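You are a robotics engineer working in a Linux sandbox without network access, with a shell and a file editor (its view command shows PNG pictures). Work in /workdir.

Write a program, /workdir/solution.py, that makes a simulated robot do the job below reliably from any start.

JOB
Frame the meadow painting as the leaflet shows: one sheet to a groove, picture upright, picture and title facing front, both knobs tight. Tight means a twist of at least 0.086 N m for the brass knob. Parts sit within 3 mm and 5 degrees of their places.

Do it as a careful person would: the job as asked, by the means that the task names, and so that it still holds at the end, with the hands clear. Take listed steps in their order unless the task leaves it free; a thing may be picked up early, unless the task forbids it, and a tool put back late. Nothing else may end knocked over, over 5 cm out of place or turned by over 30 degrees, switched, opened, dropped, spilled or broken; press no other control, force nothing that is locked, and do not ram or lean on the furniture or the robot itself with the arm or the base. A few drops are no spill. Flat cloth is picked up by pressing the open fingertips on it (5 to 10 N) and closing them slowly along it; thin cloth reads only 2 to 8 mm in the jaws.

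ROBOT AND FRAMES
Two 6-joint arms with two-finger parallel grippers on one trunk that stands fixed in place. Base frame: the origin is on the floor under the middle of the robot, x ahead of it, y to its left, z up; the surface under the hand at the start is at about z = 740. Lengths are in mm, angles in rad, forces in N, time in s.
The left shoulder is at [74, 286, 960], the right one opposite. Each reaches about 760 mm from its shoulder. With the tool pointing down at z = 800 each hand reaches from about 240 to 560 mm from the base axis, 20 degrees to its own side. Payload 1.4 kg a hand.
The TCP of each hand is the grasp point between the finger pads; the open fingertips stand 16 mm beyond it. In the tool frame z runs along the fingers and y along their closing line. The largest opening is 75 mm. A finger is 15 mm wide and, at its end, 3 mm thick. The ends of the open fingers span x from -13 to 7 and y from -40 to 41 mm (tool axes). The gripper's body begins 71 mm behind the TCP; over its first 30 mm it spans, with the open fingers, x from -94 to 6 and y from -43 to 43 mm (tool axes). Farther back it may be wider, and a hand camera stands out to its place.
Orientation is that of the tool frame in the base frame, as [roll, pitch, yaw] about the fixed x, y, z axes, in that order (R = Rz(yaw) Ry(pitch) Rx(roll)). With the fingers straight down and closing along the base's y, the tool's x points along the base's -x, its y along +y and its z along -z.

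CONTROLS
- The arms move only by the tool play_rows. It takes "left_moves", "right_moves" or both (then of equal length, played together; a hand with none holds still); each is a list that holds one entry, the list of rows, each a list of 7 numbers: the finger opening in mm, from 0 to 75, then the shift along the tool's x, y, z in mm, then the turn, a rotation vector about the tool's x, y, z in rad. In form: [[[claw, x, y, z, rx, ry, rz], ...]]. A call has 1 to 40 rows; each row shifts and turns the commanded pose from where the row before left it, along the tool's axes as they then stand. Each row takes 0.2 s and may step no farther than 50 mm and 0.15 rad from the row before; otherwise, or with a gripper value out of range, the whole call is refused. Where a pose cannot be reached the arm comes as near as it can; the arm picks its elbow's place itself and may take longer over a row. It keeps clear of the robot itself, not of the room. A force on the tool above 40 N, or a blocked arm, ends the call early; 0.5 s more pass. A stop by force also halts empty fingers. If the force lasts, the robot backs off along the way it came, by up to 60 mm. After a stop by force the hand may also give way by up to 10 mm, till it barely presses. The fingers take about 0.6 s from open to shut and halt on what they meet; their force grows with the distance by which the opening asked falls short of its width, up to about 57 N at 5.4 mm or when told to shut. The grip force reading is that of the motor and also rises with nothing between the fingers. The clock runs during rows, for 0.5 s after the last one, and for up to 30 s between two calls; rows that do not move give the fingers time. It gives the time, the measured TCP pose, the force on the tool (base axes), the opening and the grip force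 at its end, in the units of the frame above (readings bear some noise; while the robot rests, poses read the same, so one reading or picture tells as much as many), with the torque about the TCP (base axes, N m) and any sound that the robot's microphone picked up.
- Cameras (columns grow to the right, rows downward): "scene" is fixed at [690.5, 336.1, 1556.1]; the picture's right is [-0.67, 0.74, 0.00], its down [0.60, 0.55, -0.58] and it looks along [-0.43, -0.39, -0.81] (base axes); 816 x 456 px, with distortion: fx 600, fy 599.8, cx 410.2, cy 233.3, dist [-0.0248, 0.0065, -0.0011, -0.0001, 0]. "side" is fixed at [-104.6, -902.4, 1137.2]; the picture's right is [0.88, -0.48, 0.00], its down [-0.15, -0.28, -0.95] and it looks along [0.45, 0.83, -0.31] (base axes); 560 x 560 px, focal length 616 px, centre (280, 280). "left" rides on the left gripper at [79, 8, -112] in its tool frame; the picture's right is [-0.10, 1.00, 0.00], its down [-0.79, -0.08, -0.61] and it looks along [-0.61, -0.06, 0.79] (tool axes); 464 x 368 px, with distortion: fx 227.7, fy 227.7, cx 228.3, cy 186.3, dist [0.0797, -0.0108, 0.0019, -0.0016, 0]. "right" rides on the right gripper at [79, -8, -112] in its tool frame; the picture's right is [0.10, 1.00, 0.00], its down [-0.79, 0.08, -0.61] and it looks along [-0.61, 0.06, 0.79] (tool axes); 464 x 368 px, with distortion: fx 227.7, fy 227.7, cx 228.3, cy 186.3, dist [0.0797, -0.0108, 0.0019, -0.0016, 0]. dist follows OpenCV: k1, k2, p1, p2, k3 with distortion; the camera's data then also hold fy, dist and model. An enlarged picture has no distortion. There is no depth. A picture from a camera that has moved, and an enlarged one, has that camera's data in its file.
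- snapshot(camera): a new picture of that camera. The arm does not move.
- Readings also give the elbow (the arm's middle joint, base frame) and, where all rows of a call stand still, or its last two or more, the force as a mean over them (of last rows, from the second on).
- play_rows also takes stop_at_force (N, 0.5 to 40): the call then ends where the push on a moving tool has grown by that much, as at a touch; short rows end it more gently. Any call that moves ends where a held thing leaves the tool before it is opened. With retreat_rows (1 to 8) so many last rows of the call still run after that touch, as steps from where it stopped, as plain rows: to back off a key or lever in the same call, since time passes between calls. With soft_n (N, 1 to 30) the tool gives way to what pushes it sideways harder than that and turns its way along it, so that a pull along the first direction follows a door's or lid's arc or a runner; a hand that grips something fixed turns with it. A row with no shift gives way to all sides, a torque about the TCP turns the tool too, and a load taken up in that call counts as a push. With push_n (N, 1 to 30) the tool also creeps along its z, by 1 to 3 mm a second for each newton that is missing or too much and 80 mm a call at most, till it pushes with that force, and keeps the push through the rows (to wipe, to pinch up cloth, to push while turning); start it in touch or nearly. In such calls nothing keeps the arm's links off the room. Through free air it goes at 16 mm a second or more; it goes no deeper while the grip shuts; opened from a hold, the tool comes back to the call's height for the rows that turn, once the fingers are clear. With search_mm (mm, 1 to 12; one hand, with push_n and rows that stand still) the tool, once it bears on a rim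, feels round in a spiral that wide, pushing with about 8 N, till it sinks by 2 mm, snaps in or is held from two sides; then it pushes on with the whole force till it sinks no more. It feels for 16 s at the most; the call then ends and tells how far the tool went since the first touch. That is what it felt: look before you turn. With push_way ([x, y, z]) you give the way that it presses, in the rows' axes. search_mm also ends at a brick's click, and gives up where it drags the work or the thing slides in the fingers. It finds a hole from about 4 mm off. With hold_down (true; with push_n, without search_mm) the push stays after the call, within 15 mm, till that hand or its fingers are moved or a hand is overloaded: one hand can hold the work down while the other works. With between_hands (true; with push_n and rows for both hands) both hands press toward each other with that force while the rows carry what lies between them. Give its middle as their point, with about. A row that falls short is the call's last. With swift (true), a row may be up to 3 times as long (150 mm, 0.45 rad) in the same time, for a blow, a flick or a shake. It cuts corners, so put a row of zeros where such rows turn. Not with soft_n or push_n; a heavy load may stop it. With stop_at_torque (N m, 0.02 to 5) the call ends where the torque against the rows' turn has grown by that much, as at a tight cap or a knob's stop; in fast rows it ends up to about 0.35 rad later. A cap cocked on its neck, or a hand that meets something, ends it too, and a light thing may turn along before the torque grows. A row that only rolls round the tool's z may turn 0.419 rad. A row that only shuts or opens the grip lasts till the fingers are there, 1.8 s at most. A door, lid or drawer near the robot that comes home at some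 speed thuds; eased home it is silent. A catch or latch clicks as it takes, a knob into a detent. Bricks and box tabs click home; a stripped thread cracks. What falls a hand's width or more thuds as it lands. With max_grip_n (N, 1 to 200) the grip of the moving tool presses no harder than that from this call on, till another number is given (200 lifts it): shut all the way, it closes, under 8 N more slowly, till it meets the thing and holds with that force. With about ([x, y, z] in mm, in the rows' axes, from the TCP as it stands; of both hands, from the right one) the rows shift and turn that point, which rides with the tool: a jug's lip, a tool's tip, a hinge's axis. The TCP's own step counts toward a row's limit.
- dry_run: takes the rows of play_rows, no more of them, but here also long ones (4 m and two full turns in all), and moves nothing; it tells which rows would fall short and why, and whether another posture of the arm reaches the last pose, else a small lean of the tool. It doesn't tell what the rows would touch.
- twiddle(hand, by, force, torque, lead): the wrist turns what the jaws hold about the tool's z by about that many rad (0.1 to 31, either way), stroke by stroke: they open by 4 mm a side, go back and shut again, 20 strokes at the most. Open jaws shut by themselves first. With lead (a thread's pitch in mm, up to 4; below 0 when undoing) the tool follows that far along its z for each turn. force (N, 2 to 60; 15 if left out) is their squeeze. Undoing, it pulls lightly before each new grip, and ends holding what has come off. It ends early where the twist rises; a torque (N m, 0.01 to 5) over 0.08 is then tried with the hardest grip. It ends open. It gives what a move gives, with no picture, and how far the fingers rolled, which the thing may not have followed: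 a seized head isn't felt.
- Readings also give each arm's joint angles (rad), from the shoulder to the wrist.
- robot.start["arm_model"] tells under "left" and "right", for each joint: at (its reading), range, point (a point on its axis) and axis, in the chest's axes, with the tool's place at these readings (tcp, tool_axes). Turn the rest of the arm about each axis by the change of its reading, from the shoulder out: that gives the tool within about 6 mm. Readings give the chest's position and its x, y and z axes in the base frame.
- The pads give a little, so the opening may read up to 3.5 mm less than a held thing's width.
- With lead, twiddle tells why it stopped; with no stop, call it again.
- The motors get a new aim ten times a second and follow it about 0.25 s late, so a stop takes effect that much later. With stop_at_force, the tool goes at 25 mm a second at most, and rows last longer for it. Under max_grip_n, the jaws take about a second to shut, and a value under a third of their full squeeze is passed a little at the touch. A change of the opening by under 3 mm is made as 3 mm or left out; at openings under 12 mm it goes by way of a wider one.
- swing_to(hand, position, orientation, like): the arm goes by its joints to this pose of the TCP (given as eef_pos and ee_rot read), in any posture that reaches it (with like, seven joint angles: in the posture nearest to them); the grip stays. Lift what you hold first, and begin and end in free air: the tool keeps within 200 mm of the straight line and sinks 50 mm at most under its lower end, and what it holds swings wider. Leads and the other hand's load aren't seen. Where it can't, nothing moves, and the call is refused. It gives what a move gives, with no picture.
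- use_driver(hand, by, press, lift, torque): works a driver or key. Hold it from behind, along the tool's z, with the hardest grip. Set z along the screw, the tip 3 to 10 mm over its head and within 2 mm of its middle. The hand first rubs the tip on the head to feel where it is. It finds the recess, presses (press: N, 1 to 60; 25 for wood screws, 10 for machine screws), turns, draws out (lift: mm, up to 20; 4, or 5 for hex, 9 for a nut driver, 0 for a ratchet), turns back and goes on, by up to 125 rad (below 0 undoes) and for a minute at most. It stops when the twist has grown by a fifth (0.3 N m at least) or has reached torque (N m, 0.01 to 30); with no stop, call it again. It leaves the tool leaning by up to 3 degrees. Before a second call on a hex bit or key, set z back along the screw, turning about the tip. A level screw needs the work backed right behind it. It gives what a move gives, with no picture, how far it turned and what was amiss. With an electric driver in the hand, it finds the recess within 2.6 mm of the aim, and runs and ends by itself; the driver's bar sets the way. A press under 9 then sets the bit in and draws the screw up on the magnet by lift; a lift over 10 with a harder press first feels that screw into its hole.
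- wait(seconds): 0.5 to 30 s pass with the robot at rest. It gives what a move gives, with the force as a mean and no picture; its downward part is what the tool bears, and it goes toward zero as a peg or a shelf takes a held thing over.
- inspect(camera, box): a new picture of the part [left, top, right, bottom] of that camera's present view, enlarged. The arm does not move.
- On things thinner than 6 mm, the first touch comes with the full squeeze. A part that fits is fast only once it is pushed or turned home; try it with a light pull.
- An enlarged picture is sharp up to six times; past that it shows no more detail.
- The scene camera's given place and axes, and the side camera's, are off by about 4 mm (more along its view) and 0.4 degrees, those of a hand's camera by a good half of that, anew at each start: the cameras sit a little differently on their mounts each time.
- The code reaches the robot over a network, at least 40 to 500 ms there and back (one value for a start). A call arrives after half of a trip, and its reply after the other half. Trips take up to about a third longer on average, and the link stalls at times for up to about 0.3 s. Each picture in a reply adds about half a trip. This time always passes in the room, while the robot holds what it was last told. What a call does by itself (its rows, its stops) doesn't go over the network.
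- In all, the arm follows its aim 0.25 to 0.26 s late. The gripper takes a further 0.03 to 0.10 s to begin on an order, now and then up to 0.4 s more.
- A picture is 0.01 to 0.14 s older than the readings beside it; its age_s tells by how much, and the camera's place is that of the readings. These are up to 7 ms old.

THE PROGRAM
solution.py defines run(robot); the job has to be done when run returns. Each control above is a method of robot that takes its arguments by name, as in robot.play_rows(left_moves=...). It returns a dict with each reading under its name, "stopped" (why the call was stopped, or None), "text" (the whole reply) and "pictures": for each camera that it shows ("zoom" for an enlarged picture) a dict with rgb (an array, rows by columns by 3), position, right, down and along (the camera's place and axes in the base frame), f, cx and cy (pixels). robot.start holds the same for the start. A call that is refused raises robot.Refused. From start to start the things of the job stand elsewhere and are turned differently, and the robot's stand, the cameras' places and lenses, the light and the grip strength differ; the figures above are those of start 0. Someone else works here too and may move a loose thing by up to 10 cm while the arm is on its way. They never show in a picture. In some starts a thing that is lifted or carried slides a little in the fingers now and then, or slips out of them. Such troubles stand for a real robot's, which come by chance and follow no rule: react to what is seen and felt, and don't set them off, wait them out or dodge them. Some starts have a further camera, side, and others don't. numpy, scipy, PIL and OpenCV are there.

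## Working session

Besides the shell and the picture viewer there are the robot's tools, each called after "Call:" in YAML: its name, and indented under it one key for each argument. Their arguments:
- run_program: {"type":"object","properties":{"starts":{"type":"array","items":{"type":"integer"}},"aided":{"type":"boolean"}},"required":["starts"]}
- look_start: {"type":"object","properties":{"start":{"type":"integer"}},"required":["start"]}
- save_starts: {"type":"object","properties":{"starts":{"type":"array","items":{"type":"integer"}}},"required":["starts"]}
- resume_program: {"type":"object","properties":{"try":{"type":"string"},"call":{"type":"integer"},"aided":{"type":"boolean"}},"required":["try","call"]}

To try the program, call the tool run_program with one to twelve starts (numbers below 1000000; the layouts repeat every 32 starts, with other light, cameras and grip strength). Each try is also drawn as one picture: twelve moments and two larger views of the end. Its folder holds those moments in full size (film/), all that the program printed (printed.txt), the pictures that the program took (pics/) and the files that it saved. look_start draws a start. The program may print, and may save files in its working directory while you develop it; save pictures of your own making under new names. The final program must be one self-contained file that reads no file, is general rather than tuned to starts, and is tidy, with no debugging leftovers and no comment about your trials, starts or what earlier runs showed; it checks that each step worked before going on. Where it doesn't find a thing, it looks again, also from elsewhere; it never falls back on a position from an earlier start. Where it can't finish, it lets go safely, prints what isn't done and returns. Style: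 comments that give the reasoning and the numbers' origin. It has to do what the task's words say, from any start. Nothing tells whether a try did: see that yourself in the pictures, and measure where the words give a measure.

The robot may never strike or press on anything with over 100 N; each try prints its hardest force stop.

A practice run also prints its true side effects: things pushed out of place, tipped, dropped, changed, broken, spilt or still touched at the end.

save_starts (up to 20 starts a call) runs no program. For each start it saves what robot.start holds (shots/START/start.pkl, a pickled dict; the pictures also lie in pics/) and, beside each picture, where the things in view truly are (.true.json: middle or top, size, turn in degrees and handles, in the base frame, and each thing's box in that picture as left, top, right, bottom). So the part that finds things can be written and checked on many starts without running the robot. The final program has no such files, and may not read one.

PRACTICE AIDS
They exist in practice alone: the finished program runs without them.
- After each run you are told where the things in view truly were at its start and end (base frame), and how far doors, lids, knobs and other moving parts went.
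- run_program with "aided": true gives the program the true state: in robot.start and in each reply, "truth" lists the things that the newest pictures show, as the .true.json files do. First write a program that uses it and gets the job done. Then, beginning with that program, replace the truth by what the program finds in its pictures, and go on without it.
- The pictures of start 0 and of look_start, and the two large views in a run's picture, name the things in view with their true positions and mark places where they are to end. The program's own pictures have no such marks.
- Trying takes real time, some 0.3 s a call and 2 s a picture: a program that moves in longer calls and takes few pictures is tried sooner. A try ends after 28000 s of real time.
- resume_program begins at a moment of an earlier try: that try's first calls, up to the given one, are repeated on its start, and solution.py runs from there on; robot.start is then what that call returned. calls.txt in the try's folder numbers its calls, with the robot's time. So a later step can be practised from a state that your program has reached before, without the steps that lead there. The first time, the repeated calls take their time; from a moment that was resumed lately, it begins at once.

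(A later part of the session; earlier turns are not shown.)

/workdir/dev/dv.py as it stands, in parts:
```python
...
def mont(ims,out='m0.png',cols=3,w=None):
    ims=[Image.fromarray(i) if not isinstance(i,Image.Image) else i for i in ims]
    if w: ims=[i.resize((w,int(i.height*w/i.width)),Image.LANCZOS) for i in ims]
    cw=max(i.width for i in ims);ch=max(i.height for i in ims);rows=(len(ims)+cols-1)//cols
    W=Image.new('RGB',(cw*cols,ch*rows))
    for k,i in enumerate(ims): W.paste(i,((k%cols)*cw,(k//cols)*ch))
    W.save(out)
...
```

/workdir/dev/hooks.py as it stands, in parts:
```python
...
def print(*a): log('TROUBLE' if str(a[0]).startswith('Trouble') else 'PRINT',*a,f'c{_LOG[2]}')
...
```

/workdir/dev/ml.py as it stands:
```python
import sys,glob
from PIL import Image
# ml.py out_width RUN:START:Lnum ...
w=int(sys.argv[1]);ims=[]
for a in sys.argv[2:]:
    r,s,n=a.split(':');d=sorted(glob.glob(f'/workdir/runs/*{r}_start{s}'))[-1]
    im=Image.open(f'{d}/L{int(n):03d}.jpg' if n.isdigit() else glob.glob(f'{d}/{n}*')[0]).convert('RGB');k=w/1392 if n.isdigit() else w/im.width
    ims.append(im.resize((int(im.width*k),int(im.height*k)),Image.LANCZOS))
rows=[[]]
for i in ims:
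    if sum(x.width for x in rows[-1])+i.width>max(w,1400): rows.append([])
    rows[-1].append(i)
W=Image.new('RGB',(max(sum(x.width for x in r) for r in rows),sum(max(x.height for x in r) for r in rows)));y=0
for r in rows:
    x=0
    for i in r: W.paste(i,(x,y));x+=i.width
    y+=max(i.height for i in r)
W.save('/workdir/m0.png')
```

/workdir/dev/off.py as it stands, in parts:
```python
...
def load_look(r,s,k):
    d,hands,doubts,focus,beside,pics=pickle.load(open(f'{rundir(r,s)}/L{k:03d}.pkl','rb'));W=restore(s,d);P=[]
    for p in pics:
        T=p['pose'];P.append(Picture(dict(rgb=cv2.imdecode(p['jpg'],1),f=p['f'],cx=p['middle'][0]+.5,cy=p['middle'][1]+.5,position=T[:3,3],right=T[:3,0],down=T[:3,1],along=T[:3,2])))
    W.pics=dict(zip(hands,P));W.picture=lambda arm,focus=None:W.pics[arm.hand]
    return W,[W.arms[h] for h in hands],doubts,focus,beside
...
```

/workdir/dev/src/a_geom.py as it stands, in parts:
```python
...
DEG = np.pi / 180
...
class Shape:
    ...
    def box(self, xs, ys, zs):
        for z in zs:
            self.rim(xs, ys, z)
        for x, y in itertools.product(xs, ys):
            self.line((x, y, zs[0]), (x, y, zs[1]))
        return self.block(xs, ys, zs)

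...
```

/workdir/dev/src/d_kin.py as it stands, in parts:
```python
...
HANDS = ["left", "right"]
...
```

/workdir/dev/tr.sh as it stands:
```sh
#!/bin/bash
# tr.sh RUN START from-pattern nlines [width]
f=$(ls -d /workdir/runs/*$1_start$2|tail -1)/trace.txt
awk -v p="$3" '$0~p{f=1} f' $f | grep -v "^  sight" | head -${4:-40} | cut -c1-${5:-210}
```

View /workdir/m0.png

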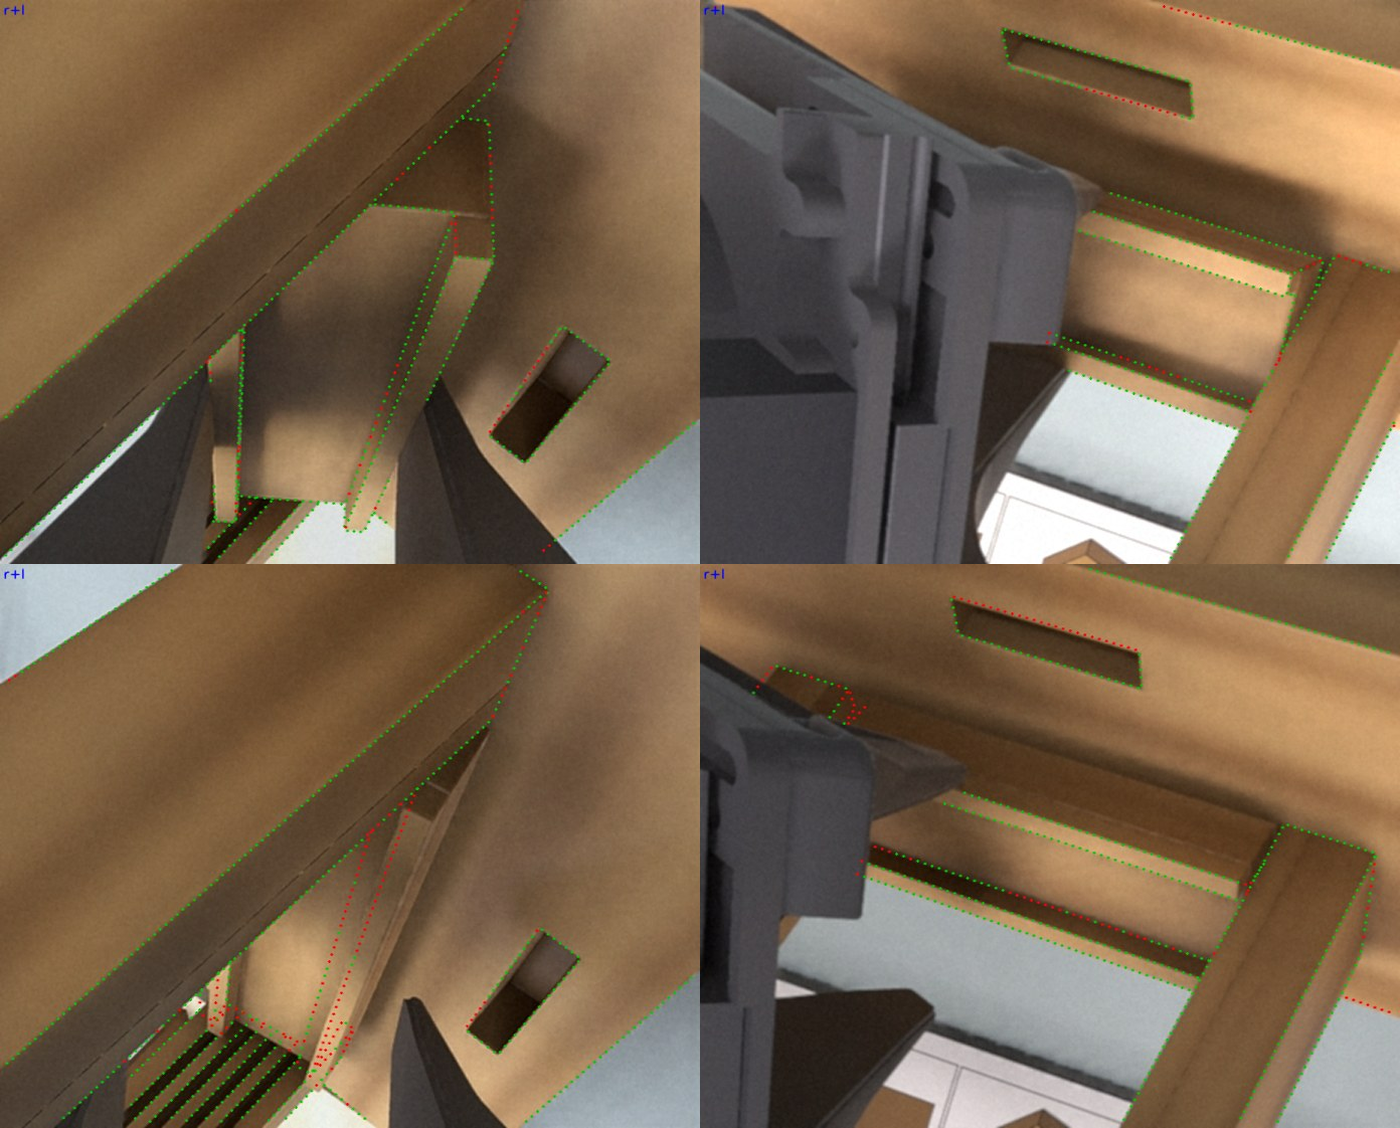

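```bash
cd /workdir; dev/tr.sh 028 13 "STATE meadow painting" 62 250 | grep -v rival | sed -E 's/ (u1|u2|foot|bottom):[0-9]+\// \1 /g' | cut -c1-215
```

```text
STATE meadow painting call 373
take right meadow painting tool[0 -51 145 -84 84 59] c373
park left c373
  L043 r rack:11/0.92 rack[0.2 -1.3 0 0 0 0.1] R[-2.2 0.1 0 0 -0.2 0.2]
  settle 1.50 [-0.6 -0.2 -2.1] trim [-1.6  0.9 -4.1] c380
  settle 1.00 [0.1 0.3 0. ] trim [-1.6  0.9 -4.1] c381
  width 1.30 of 2.00 52.80 [ 0.1 -0.   0.4  0.   0.3  0. ]
fit_part right meadow painting c383
line_up right meadow painting  c383
  L044 r+l foot 1.00 u1 0.93 u2 0.54 meadow:402/0.95 bottom 0.00 foot[0.1 -1.0 0 0 0 -0.2] u1[0.1 0.1 0 -0.4 0.1 0.8] u2[-0.2 0.1 0 -0.6 -0.2 -0.1] meadow[0.4 -2.1 11.9 0.5 0.2 0] R[-0.8 1.8 0.1 0.1 0 -0.3] L[1.5 1.
    at meadow painting [-31.1  -4.3 165.2  -0.3  -0.1   0.5]
thread right meadow painting   112.00 c387
  !! thread something is in the way of the right hand
  !! fit_part something is in the way of the right hand
  !! bring something is in the way of the right hand
TROUBLE Trouble: something is in the way of the right hand. c392
recover meadow painting c392
retreat left c392
retreat right c393
locate foot c394
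  confirm foot False [429. -20. 762.   0.   0.   0.] -> [430. -15. 752.] h0 lean0 truth ([433.0, -20.0, 751.0], 0.0, 0) None c398
  L045 confirm foot 0.69 u1 0.89 u2 0.46 bottom 0.95 foot[-2.8 -2.1 0 0 0 0.1] L[0.2 0.5 -0.1 0.4 0 -0.1]
park left c398
park right c399
  suspects [429. -20.] 0.39@429,-19 0.26@427,-31 0.19@422,-19
  confirm foot True [429. -19. 762.   0.   0.   0.] -> [429. -15. 752.] h0 lean0 truth ([433.0, -20.0, 751.0], 0.0, 0) None c408
  L046 confirm foot 0.82 u1 0.92 u2 0.54 bottom 0.96 foot[0.4 2.4 0 0 0 -0.2] L[-0.3 -0.2 0.1 0.4 0.1 0]
STATE meadow painting call 408
fit_part right meadow painting c408
line_up right meadow painting  c408
  L047 r+l foot 0.73 u1 0.80 u2 0.49 meadow:299/0.79 bottom 0.93 foot[-0.1 -1.9 0 0 0 0.4] u1[0.1 0 0 0.2 -0.2 0.8] u2[-0.1 -0.1 0 0.8 0.1 0.6] meadow[0.3 -8.7 -4.3 -2.4 0 0.1] R[0.1 -0.2 0.2 0 0 0.1] L[-0.1 0.2 -0.
    at meadow painting [-27.2 -10.5 151.2  -2.2  -0.   -0.6]
thread right meadow painting   112.00 c412
  !! thread something is in the way of the right hand
  !! fit_part something is in the way of the right hand
  !! bring something is in the way of the right hand
TROUBLE Trouble: something is in the way of the right hand. c418
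recover meadow painting c418
retreat left c418
retreat right c419
locate foot c420
```

```bash
cd /workdir; python dev/ml.py 700 028:13:43 028:13:44 028:13:47 028:13:45 028:13:46 028:13:42; grep -n "L042\|L043\|L044" runs/028_start13/trace.txt | cut -c1-330
```

```text
277:  L042 r+l foot:51/1.00 u1:377/0.68 u2:441/0.86 backing:162/0.92 bottom:57/0.89 foot[0.7 -0.7 0 0 0 0.2] u1[-0.1 -0.6 0 -0.2 -0.2 -1.7] u2[0.9 -0.4 0 -0.2 0.1 6.9] backing[1.3 0.9 0 0 -0.4 -0.1] R[0.3 0.4 0.4 -0.1 0 0.1] L[-0.1 0.2 0.4 0 0.1 0]
281:  L043 r rack:11/0.92 rack[0.2 -1.3 0 0 0 0.1] R[-2.2 0.1 0 0 -0.2 0.2]
287:  L044 r+l foot:98/1.00 u1:25/0.93 u2:19/0.54 meadow:402/0.95 bottom:0/0.00 foot[0.1 -1.0 0 0 0 -0.2] u1[0.1 0.1 0 -0.4 0.1 0.8] u2[-0.2 0.1 0 -0.6 -0.2 -0.1] meadow[0.4 -2.1 11.9 0.5 0.2 0] R[-0.8 1.8 0.1 0.1 0 -0.3] L[1.5 1.1 0.3 0.1 -0.3 0]
```

View /workdir/m0.png

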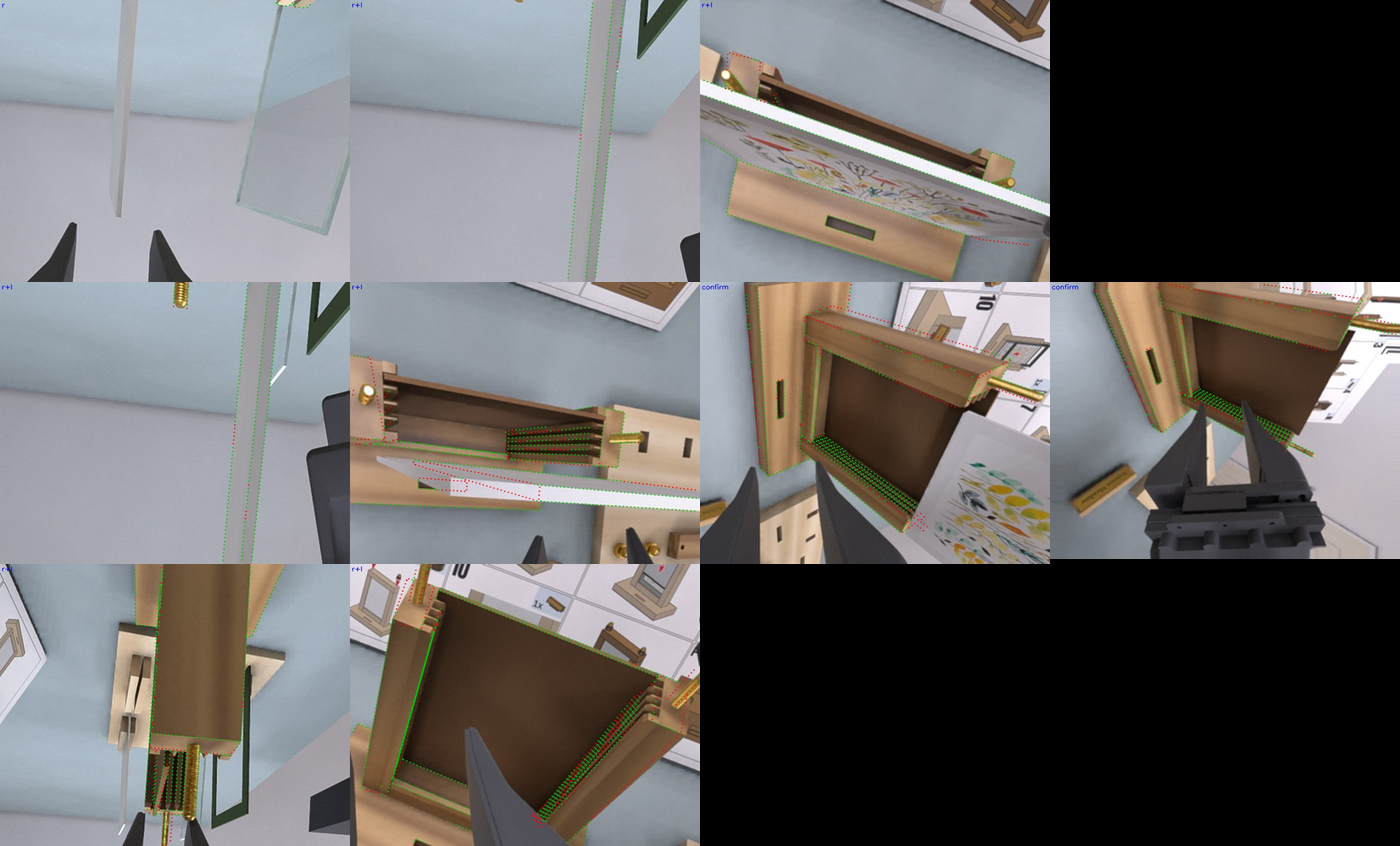

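```bash
cd /workdir; cat > dev/tq.sh <<'E'
#!/bin/bash
# tq.sh RUN START pattern nlines [width]: compact trace
dev/tr.sh $1 $2 "$3" 2000 600 | grep -vE "rival|^  settle|^retreat|^park|^  suspects|!! (bring|fit_part)|^fit_part|^STATE|^recover|^thread" | sed -E 's/ (u1|u2|foot|bottom|top|k1|k2|board):[0-9]+\// \1 /g; s/ (u1|u2|L|R)\[[^]]*\]?//g; s/(meadow) painting|(window) mount|(backing) board|(clear) pane|(bottom|top) rail/\1\2\3\4\5/g; s/  +/ /g' | head -${4:-40} | cut -c1-${5:-170}
E
chmod +x dev/tq.sh; dev/tq.sh 028 3 "STATE backing" 75
```

```text
take right backing tool[0 -31 145 -84 84 59] c293
 L033 r rack:122/0.84 rack[-0.8 0.6 0 0 0 0.2]
 width 1.20 of 2.00 58.70 [ 0.5 0. -0.2 0. 0. -0. ]
line_up right backing c301
 L034 r+l foot 0.89 u1 0.75 u2 0.91 backing:224/0.75 bottom 0.76 foot[-1.9 -3.9 0 0 0 2.9] backing[0.5 1.1 0.5 0.1 -0.1 -0.1]
 at backing [-25.2 1.5 154.3 -0.3 0.1 -2.5]
 L035 r+l foot 0.80 u1 0.72 u2 0.84 backing:288/1.00 bottom 0.65 foot[1.2 -0.6 0 0 0 0.4] backing[0.2 -4.1 -0.1 -0.1 0 0.1]
 at backing [ -1.6 -3.6 150.2 -4. 0.4 -0.3]
 L036 r+l foot 0.89 u1 0.74 u2 0.86 backing:288/1.00 bottom 0.73 foot[-0.3 -0.7 0 0 0 -0.3] backing[0.1 -1.4 0 -0.2 0 0]
 at backing [ 0.2 -2.2 151.3 -4.3 0.4 0.5]
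 lag -1.97 [ 2.2 0.7 -2. ] [3.2, -0.5, 0.9]
 lag 18.09 [-0.1 2.4 18.1] [2.1, -0.5, 4.8]
line_up right backing True c321
 L037 r+l foot 0.96 u1 0.83 u2 0.62 backing:288/0.85 bottom 0.96 foot[-1.4 3.5 0 0 0 -2.5] backing[0.2 -3.3 -3.7 -0.5 0 0]
 at backing [-28.9 -9. 147.1 -0.4 0.5 3.4]
 L038 r+l foot 0.95 u1 0.75 u2 0.51 backing:290/0.76 bottom 0.95 foot[-0.4 -0.5 0 0 0 0] backing[0 1.0 -1.1 0.3 0 0]
 at backing [ -0.3 -0.6 146.6 -3.7 0.5 -0.1]
 L039 r+l foot 0.97 u1 0.74 u2 0.59 backing:305/0.78 bottom 0.96 foot[0.4 -0.6 0 0 0 -0.1] backing[-0.2 2.6 5.7 1.5 0.1 0]
 at backing [ -0.7 1.9 155.3 -2.5 0.8 0.2]
 L040 r+l foot 0.96 u1 0.73 u2 0.57 backing:368/0.95 bottom 0.95 foot[-0.3 -0.4 0 0 0 0] backing[0.2 -2.6 0.7 -1.2 -0.1 0]
 at backing [ 0.3 -3.9 151.6 -5.4 0.7 0. ]
 L041 r+l foot 0.96 u1 0.71 u2 0.53 backing:363/0.95 bottom 0.95 foot[0.1 -0.2 0 0 0 0] backing[0 0.2 0.4 0 0 0]
 at backing [ -0.2 -1.9 152.6 -4.4 0.6 -0.1]
 lag 1.06 [1.8 1.6 1.1] [5.8, 0.7, 1.9]
 lag 1.93 [1.4 1.9 1.9] [2.4, -0.2, 0.5]
 L042 r+l foot 0.97 u1 0.74 u2 0.52 backing:342/0.96 bottom 0.96 foot[0.2 -0.5 0 0 0 0] backing[0.1 -0.4 0.2 0 0 0]
 at backing [ -0.4 1.6 115.3 -0.4 0.4 -0.1]
 lag 5.06 [1.1 2.3 5.1] [0.9, -0.4, 1.6]
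let_go right backing foot 14 c360
 L043 r+l foot 0.98 u1 0.71 u2 0.61 backing:113/0.74 bottom 0.93 foot[0.3 -0.3 0 0 0 0.3] backing[0.2 0 1.7 0 0.5 0]
take left meadow tool[0 42 151 -122 -122 -11] c364
 L044 l rack:285/0.70 rack[0.6 -0.7 0 0 0 -0.1]
 width 1.30 of 2.00 59.00 [-0.2 -0. 0. -0. -0.2 -0. ]
hand_over left meadow tool[0 -3 3 -24 24 88] c373
 L045 l+r meadow:75/0.71 meadow[0 -0.9 0.2 -0.3 0.1 -0.1]
 width 1.30 of 2.00 59.00 [ 0.8 0. -0. 0. -0. -0. ]
hand_over right meadow tool[0 8 149 98 98 -45] c383
 L046 r+l meadow:120/0.92 meadow[0 0.5 1.0 0.4 0.1 0]
 width 1.20 of 2.00 59.10 [-0.1 0. -0.6 0. -0.1 -0. ]
line_up left meadow c394
 L047 l+r foot 1.00 u1 0.96 u2 0.71 meadow:295/0.86 bottom 0.80 foot[-1.0 3.5 0 0 0 0.1] meadow[-0.6 -0.3 -0.8 -0.3 0.2 1.2]
 at meadow [-31.2 -3.2 154.2 -0.5 0.5 1.1]
 L048 l+r foot 1.00 u1 0.96 u2 0.67 meadow:282/0.83 bottom 0.84 foot[0.6 -0.3 0 0 0 -0.2] meadow[0.1 -0.4 -0.5 0 -0.1 0]
 at meadow [ -2.1 -2.8 149.3 -3.4 0.7 -0.2]
 L049 l+r foot 0.91 u1 0.97 u2 0.69 meadow:273/0.81 bottom 0.97 foot[-0.1 0.1 0 0 0 0.2] meadow[-0.1 -0.3 -0.2 0 0.1 0]
 at meadow [ -1.5 -2.3 150.3 -3.5 0.7 -0.4]
 L050 l+r foot 1.00 u1 0.95 u2 0.70 meadow:279/0.83 bottom 0.90 foot[-0.2 0 0 0 0 0] meadow[0 0.1 -0.2 0 0 0]
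 at meadow [ -0.2 -2.1 152.1 -3.7 0.7 0.1]
 lag 1.06 [ 1.8 -1.2 1.1] [-0.8, -0.1, -1.2]
 lag 4.22 [ 1.8 -0. 4.2] [-2.6, 1.6, -0.8]
 L051 l+r foot 0.93 u1 0.86 u2 0.65 meadow:278/0.84 bottom 0.95 foot[-0.4 -0.7 0 0 0 0.1] meadow[-0.1 -0.6 0.1 -0.1 0 0]
 at meadow [ 0.9 0.6 121.4 -0.4 0.3 -0.2]
 lag 6.07 [ 1.4 -0.3 6.1] [3.3, -0.7, 2.5]
TROUBLE Trouble: the meadow sticks in its grooves. c427
locate foot c430
 confirm foot True [432. -26. 762. 0. 0. 2.] -> [432. -24. 752.] h3 lean0 truth ([433.0, -23.0, 751.0], 2.0, 0) None c434
 L052 confirm foot 0.72 u1 0.91 u2 0.90 bottom 0.93 foot[-2.5 0 0 0 0 2.0]
line_up left meadow c434
 L053 l+r foot 0.00 u1 0.65 u2 0.87 meadow:244/0.83 bottom 0.83 meadow[0 -0.6 0.5 0.2 0 0]
 at meadow [-32.2 -2.3 153. 0.3 0.3 0.5]
 L054 l+r foot 0.00 u1 0.81 u2 0.75 meadow:226/0.79 bottom 0.92 meadow[0.1 0.8 -0.9 0 0 0]
 at meadow [ -1.5 0.1 148.1 -3.6 0.7 -0.3]
 L055 l+r foot 0.00 u1 0.77 u2 0.75 meadow:220/0.78 bottom 0.86 meadow[0.1 0.3 -0.6 0 0 0]
 at meadow [ 0.1 -2.7 154.4 -4.1 0.4 0.2]
 L056 l+r foot 0.00 u1 0.81 u2 0.74 meadow:233/0.82 bottom 0.86 meadow[0 -0.1 0.5 -0.1 0 0]
 at meadow [ 0.3 -1.4 150.2 -3.6 0.6 -0.1]
 L057 l+r foot 0.00 u1 0.77 u2 0.75 meadow:230/0.81 bottom 0.92 meadow[0 -0.3 -0.3 0 0 0]
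 at meadow [ -0.7 -2.4 151.1 -3.6 0.5 -0.1]
 lag 3.97 [ 2.1 -2.6 4. ] [2.7, -0.9, 3.4]
line_up left meadow True c470
 L058 l+r foot 1.00 u1 0.89 u2 0.89 meadow:248/0.86 bottom 0.59 foot[1.0 -0.9 0 0 0 -0.9] meadow[-0.1 0.1 0.9 0.2 0 0]
 at meadow [-32.7 0.4 153.5 0.5 0.6 1.2]
 L059 l+r foot 1.00 u1 0.92 u2 0.79 meadow:222/0.80 bottom 0.73 foot[0.2 0.2 0 0 0 0.1] meadow[0 -0.1 -0.3 0 0 0]
 at meadow [ -1.7 -2.6 151.9 -3.7 0.4 -0.3]
 L060 l+r foot 1.00 u1 0.90 u2 0.75 meadow:204/0.73 bottom 0.82 foot[0.2 0.1 0 0 0 -0.2] meadow[0 -0.1 -0.1 0 0 0]
```

```bash
cd /workdir; dev/tq.sh 028 15 "STATE meadow" 400 150 | awk '/^take.*window/{exit} 1' | awk '/^ L0/{l=$0;next} /^ at/{sub(/^ at [a-z]+/,"");split(l,a," ");n=match(l,/meadow\[[^]]*\]/);print a[1],substr(l,n+6,RLENGTH-6),"at",$0;next} 1'; dev/tq.sh 028 15 "STATE clear" 400 150 | awk '/^take.*top/{exit} 1' | awk '/^ L[01]/{l=$0;next} /^ at/{sub(/^ at [a-z]+/,"");split(l,a," ");n=match(l,/clear\[[^]]*\]/);print a[1],substr(l,n+5,RLENGTH-5),"at",$0;next} 1'
```

```text
take left meadow tool[0 9 145 84 84 -59] c324
 width 1.00 of 2.00 55.10 [ 0.6 -0. -0.4 -0. -0.1 0. ]
line_up left meadow c334
L040 [-1.7 0.5 0.8 -0.2 0.2 0.3] at  [-31.4 -2.9 156. 0.1 0.3 0.8]
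L041 [0 0 0 0.1 0 0] at  [ 0.5 -4.1 150.4 -3.3 0.2 -0.7]
L042 [0 0.5 0.3 0.1 0 0] at  [ 0.2 -3.5 148.2 -3.6 0.5 -0.4]
L043 [0.6 7.5 0.8 0 0 -0.3] at  [ -1.2 4.4 148.9 -3.5 0.6 -0.1]
L044 [0.1 0.1 0 0 0 0] at  [ -0.7 -2.3 149.5 -3.4 0.6 -0. ]
 lag -0.12 [ 0.6 -0.2 -0.1] [1.8, -0.3, 1.0]
 lag 17.36 [-1.2 -0.3 17.4] [-2.9, 2.4, 0.3]
line_up left meadow True c372
L045 [0 1.3 -5.0 -0.4 0 -0.1] at  [-25.1 2.7 142.7 0.1 0.5 -0.6]
L046 [0 0 -3.8 0 0 0] at  [ 0.4 -2.6 142.5 -3.5 0.9 0.2]
L047 [0 0.2 -0.4 0.2 0 0] at  [ 4.1 -2.1 150.3 -3.3 0.7 0.2]
L048 [0 0.1 -0.1 0 0 0] at  [ 3.3 -1.1 150.6 -3.4 0.5 0.8]
L049 [0 -0.7 0.4 -0.1 0 0] at  [ -2. -4.2 150.8 -3.5 0.5 -1.3]
 lag -1.60 [ 0.1 -1.8 -1.6] [1.8, -1.2, 0.8]
 lag 8.55 [-0.4 -0.5 8.6] [-2.6, 3.1, -0.1]
line_up left meadow True c409
L050 [0 -1.7 4.9 0 -0.1 0.1] at  [-29. -6.7 156.5 0.5 0. 0.1]
L051 [-0.1 -0.3 -0.2 0 0 0] at  [ -0.9 -3.5 147.8 -3.4 0.7 -0.5]
L052 [0 0.5 0.4 0 0 0] at  [ -2.4 -3.4 150.2 -3.7 0.8 -0.9]
L053 [0 0.7 1.0 0 0 0] at  [ -3.2 -2.6 152.5 -3.7 1.1 0.5]
L054 [0 -0.5 -0.7 0.1 0 0] at  [ -1.1 -3.9 147.4 -3.5 1.6 -0.5]
 lag -3.11 [ 2.3 -1.5 -3.1] [1.1, -0.9, 1.1]
 lag 14.46 [ 0.9 -1.3 14.5] [-3.5, 1.6, 0.5]
line_up left meadow True c447
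L055 [-0.2 -4.0 1.7 -0.6 0 0.1] at  [-24.8 -4.6 154.2 -0.1 0.4 -1. ]
L056 [0.1 1.0 0.7 0 0 0] at  [ 0.1 -4.8 148.8 -3.6 0.3 0.3]
L057 [0 0.8 0 0 0 0] at  [ 1.9 -4.1 154. -3.6 0.4 -0. ]
L058 [0 0.7 -0.1 0 0 0] at  [ 0.6 -3.4 149.1 -3.4 0.7 0. ]
L059 [0 0.2 0.1 0 0 0] at  [ 0.6 -3.9 151.6 -3.5 0.5 0.1]
 lag -0.74 [ 1.9 -1.1 -0.7] [1.1, -1.2, 1.4]
 lag 2.18 [ 1.1 -0.5 2.2] [-9.1, 5.1, -4.1]
L060 [0 0.6 -0.5 0.1 0 0] at  [ 0.3 -1.5 117.9 0.2 0.7 -0.5]
 lag 4.65 [ 0.3 -0.3 4.6] [3.6, -1.8, 0.5]
let_go left meadow foot 14 c488
take right clear tool[0 13 147 -91 91 52] c633
 width 1.00 of 2.00 54.80 [ 1.2 0. 0.8 0. 0.1 -0. ]
line_up right clear c642
L083 [1.0 -5.9 -0.1 0.3 -0.1 0.5] at  [-32.8 -10.2 152.5 -0.4 0.3 -1.3]
L084 [0 0.2 0 -0.1 0 0] at  [ 1.4 -1.9 149.3 -4.2 0.3 1.1]
 lag 4.59 [-0.6 2. 4.6] [2.0, 0.0, 2.8]
line_up right clear True c654
L085 [-0.2 2.3 0.5 0.1 0 -0.1] at  [-30. 2.8 152.2 -0.2 0.4 0.4]
L086 [0.1 -1.4 3.9 0 0 0.1] at  [ 1.5 0.8 152.6 3.6 0.3 -0.5]
L087 [0.1 -0.5 -0.4 -0.1 0 0] at  [ 0.3 0.7 149.6 3.5 0.5 -0.3]
L088 [0 -0.2 -0.7 0 0 0] at  [ 2. 1.7 148.3 3.4 0.3 -0.2]
L089 [0 -0.1 0.1 -0.1 0 0] at  [ 0.3 1.5 149.5 3.3 0.6 -0.2]
 lag 1.01 [1.2 2.3 1. ] [2.1, -0.5, 0.5]
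 lag 18.92 [-0.6 4.4 18.9] [1.1, -2.5, 6.2]
line_up right clear True c684
L090 [-0.1 0.8 0 0 0 0] at  [-29.9 -3.3 150. -0. 0.2 0.3]
L091 [0 -0.5 0.4 0 0 0] at  [ 1.6 1.8 153.9 3.6 -0. -0.2]
L092 [0 -0.5 -0.1 -0.1 0 0] at  [ 0.9 1.7 150.2 3.5 0.1 -0.2]
L093 [0 -0.2 -0.2 0 0 0] at  [ -0.3 1.1 148.4 3.4 0.4 -0.2]
L094 [0 -0.2 0.1 0 0 0] at  [ 0.6 1.1 150.4 3.4 0.2 -0.3]
 lag 0.08 [1. 1.7 0.1] [2.2, -0.2, 0.3]
 lag 18.41 [-1.2 4.6 18.4] [5.0, -3.1, 6.5]
line_up right clear True c720
L095 [-0.1 1.9 0.6 0.2 0 -0.1] at  [-32.9 -2.5 152.5 0.1 0.4 -0.1]
L096 [0 -1.1 1.0 -0.1 0 0] at  [ 1.4 1.8 152.8 3.4 -0. -0.3]
L097 [0.1 -0.4 -0.2 -0.1 0 0] at  [ 0.7 1.5 150.3 3.3 0.3 -0.4]
L098 [0 -0.2 0.3 -0.1 0 0] at  [ -0.6 1.9 150. 3.3 0.5 -0.4]
L099 [0.1 -0.2 0.3 0 0 0] at  [ 1.2 0.5 148. 3.4 0.5 0.1]
 lag -2.94 [ 2.3 1.1 -2.9] [1.7, -1.2, 0.0]
 lag -0.19 [ 1.9 1.5 -0.2] [1.6, 0.2, -0.2]
L100 [0 0.6 2.5 0.2 0 0] at  [ -0.1 1.1 118.1 0.2 0.1 -0.2]
 lag 2.72 [1.2 1.6 2.7] [4.7, 0.1, 1.9]
let_go right clear foot 14 c760
```

```bash
cd /workdir; python dev/ml.py 700 028:15:42 028:15:43 028:15:47 028:15:53 028:15:84 028:15:89 028:15:94 028:3:35
```

```text
(no output)
```

View /workdir/m0.png

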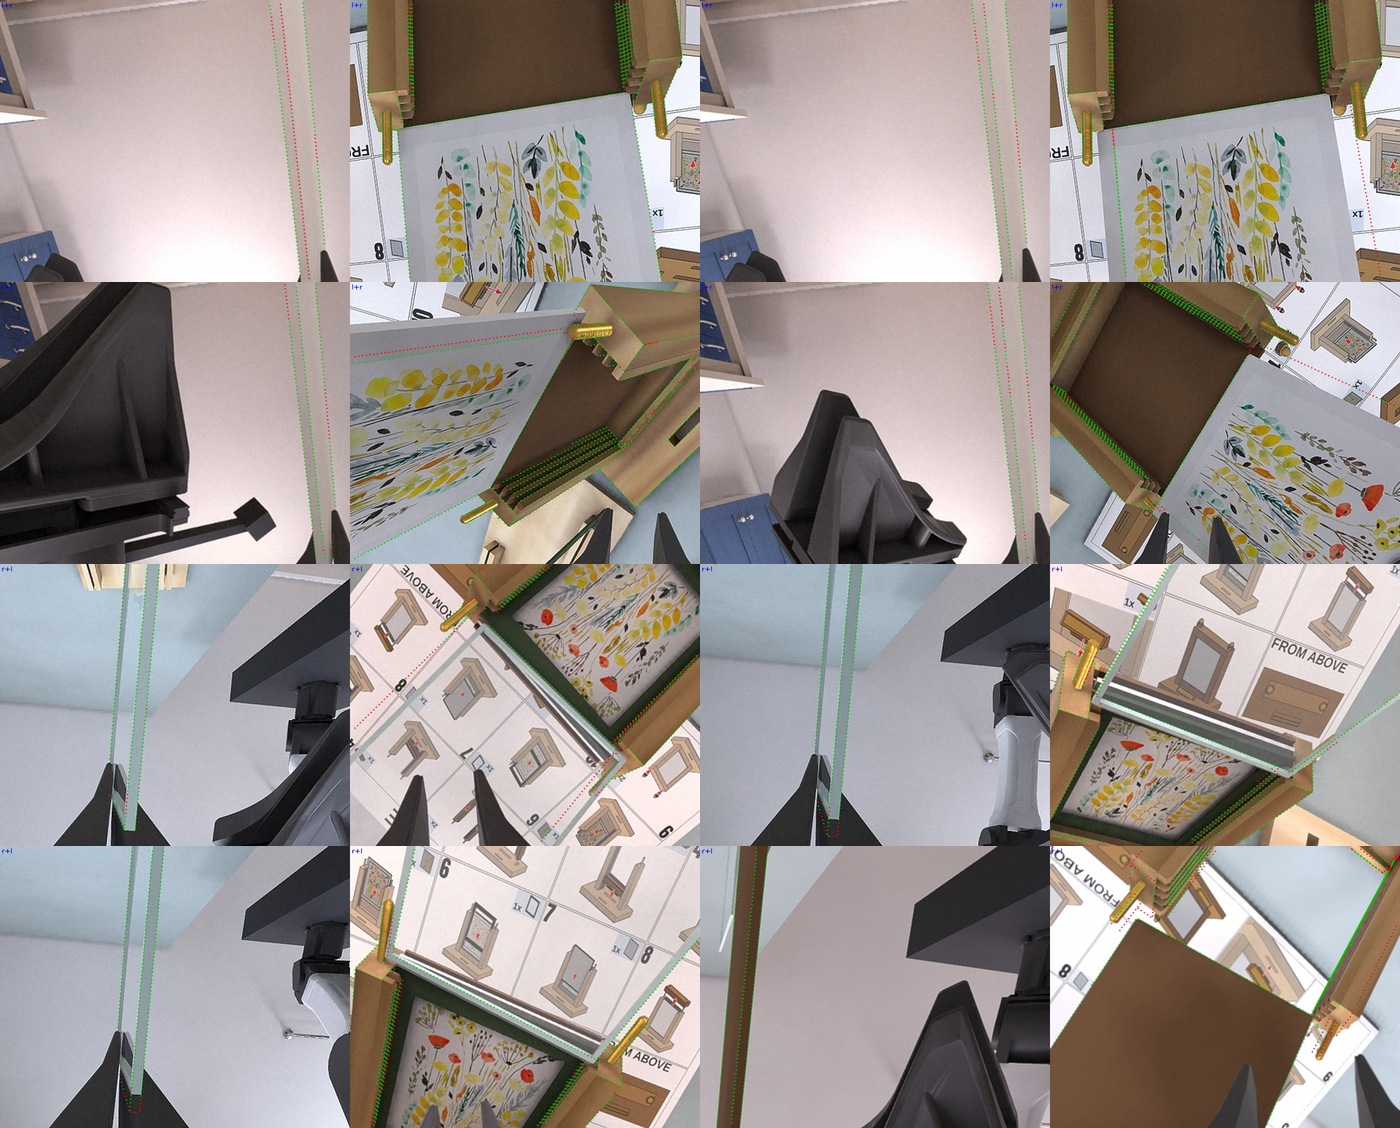

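```bash
cd /workdir; cat > /tmp/j.py <<'E'
exec(open('dev/off.py').read())
for s in (15,3,13):
  D=pickle.load(open(f'runs/028_start{s}/jd.pkl','rb'))
  for h in HANDS:
    c=np.array([d[1] for d in D if d[0]==h])/DEG;r=np.array([d[2] for d in D if d[0]==h])/DEG
    e=c-r;dc=np.diff(c,axis=0);dr=np.diff(r,axis=0);e1=e[1:];ok=np.isfinite(e1).all(1)&(np.abs(e1).max(1)<3)
    out=[]
    for j in range(6):
        big=ok&(np.abs(dr[:,j])>1)&(np.abs(dc).max(1)<15);p=e1[big&(dr[:,j]>0),j];m=e1[big&(dr[:,j]<0),j]
        mad=lambda x:1.48*np.median(np.abs(x-np.median(x)))
        out.append(f'{np.median(p):+.2f}({mad(p):.2f})/{np.median(m):+.2f}({mad(m):.2f})')
    print(s,h[0],*out)
D=pickle.load(open(f'runs/028_start15/jd.pkl','rb'));L=[d for d in D if d[0]=='left']
c=np.array([d[1] for d in L])/DEG;r=np.array([d[2] for d in L])/DEG
k0=[k for k in range(len(L)-14) if np.abs(c[k:k+14]-c[k]).max()<4][0]
for k in range(k0,k0+16): print((c[k]-c[k0]).round(2),(c[k]-r[k]).round(2))
E
python /tmp/j.py; dev/tr.sh 028 15 "L045" 14 130 | grep -E "settle|  at"
```

```text
15 l +0.11(0.08)/-0.10(0.06) +0.14(0.24)/-0.59(0.24) +0.16(0.49)/+0.26(0.46) -0.24(0.68)/-0.31(0.33) +0.24(0.19)/-0.11(0.15) +0.15(0.16)/-0.30(0.22)
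15 r +0.12(0.08)/-0.08(0.15) +0.26(0.25)/-0.05(0.29) -0.07(0.46)/-0.30(0.45) +0.09(0.40)/-0.13(0.34) +0.11(0.23)/-0.41(0.24) +0.14(0.37)/-0.25(0.13)
3 l +0.16(0.13)/-0.18(0.04) +0.27(0.41)/-0.51(0.20) +0.15(0.40)/+0.11(0.46) -0.46(0.74)/-0.44(0.56) +0.26(0.37)/-0.22(0.15) +0.17(0.14)/-0.37(0.24)
3 r +0.08(0.11)/-0.10(0.16) +0.09(0.30)/-0.38(0.20) +0.02(0.29)/-0.17(0.52) +0.01(0.48)/-0.33(0.52) +0.05(0.14)/-0.09(0.17) -0.12(0.20)/-0.32(0.31)
13 l +0.14(0.00)/-0.06(0.09) +0.21(0.08)/-0.35(0.02) -0.06(0.33)/-0.34(0.20) +0.01(0.25)/-0.30(0.12) +nan(nan)/-0.25(0.12) +0.21(0.00)/-0.02(0.16)
13 r +0.17(0.09)/-0.09(0.13) +0.18(0.28)/-0.39(0.25) +0.11(0.29)/-0.10(0.39) -0.00(0.49)/-0.32(0.28) +0.12(0.32)/-0.55(0.27) -0.25(0.10)/-0.02(0.35)
[0. 0. 0. 0. 0. 0.] [-0.22  0.15 -0.63 -0.52  0.08  0.26]
[-0.49  0.57  0.32 -0.29 -0.86  0.08] [-0.13  0.27 -0.33 -0.76  0.12  0.14]
[-0.63  0.89 -0.6   0.21 -0.98 -0.02] [-0.06  0.21 -0.21 -0.86  0.11 -0.  ]
[-0.61  0.94 -0.82  0.4  -0.97 -0.01] [-0.05  0.32 -0.18 -1.09  0.26 -0.03]
[-0.52  0.95 -1.08  0.86 -0.76  0.26] [ 0.06  0.3  -0.37 -0.73  0.37  0.24]
[-0.45  1.02 -1.3   1.05 -0.7   0.32] [ 0.18  0.18 -0.38 -0.35  0.45  0.36]
[-0.34  0.92 -1.18  1.12 -0.6   0.41] [ 0.16  0.13 -0.17 -0.65  0.52  0.33]
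[-0.21  0.97 -1.56  1.62 -0.34  0.59] [ 0.13  0.06 -0.42 -0.1   0.3   0.39]
[-0.08  0.98 -1.62  1.75 -0.17  0.66] [ 0.15 -0.04 -0.39 -0.09  0.55  0.48]
[-0.1   0.79 -1.59  1.89 -0.18  0.64] [ 0.25  0.13 -0.35 -0.41  0.56  0.34]
[-0.03  0.86 -1.63  1.92 -0.12  0.7 ] [ 0.18 -0.15 -0.37  0.03  0.57  0.54]
[-0.04  0.68 -1.58  2.03 -0.14  0.69] [ 0.18 -0.07 -0.35 -0.33  0.5   0.38]
[-0.06  0.74 -1.77  2.15 -0.15  0.68] [ 0.14  0.24 -0.67 -0.18  0.56  0.44]
[-0.09  0.89 -1.86  2.07 -0.18  0.65] [ 0.17  0.39 -0.58 -0.44  0.56  0.29]
[-0.1   2.26 -1.63  0.51 -0.15  0.65] [ 0.12  0.14 -0.48 -0.14  0.53  0.58]
[-0.08  4.09 -1.37 -1.57 -0.13  0.67] [ 0.11  0.41 -0.3  -0.62  0.04  0.52]
    at meadow painting [-25.1   2.7 142.7   0.1   0.5  -0.6]
  settle 0.60 [0.9 0.6 4.3] trim [ 3.2 -0.5  0.5] c383
    at meadow painting [  0.4  -2.6 142.5  -3.5   0.9   0.2]
  settle 0.60 [-0.7  0.2 -1.9] trim [ 2.6 -0.7  3.6] c391
    at meadow painting [  4.1  -2.1 150.3  -3.3   0.7   0.2]
  settle 0.60 [-0.1 -0.6 -0.1] trim [ 0.2 -1.2  2.9] c396
    at meadow painting [  3.3  -1.1 150.6  -3.4   0.5   0.8]
  settle 0.60 [ 0.1 -0.1 -0.6] trim [ 1.5 -1.5  1. ] c404
numpy/_core/fromnumeric.py:3860: RuntimeWarning: Mean of empty slice.
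  return _methods._mean(a, axis=axis, dtype=dtype,
numpy/_core/_methods.py:144: RuntimeWarning: invalid value encountered in scalar divide
  ret = ret.dtype.type(ret / rcount)
```

```bash
cd /workdir; cat > /tmp/v.py <<'E'
exec(open('dev/off.py').read())
ims=[]
for s,k,h,box in((15,47,'right',(250,0,464,170)),(15,42,'right',(0,60,214,230)),(15,89,'left',(0,110,214,280)),(15,42,'right',(250,60,464,230)),(13,44,'left',(0,40,214,210)),(15,94,'left',(250,180,464,350))):
    W,arms,*_=load_look('028',s,k);im=W.pics[h].rgb[box[1]:box[3],box[0]:box[2]];ims.append(cv2.resize(im,None,fx=2.3,fy=2.3,interpolation=cv2.INTER_CUBIC))
mont(ims,cols=3)
E
python /tmp/v.py
```

```text
(no output)
```

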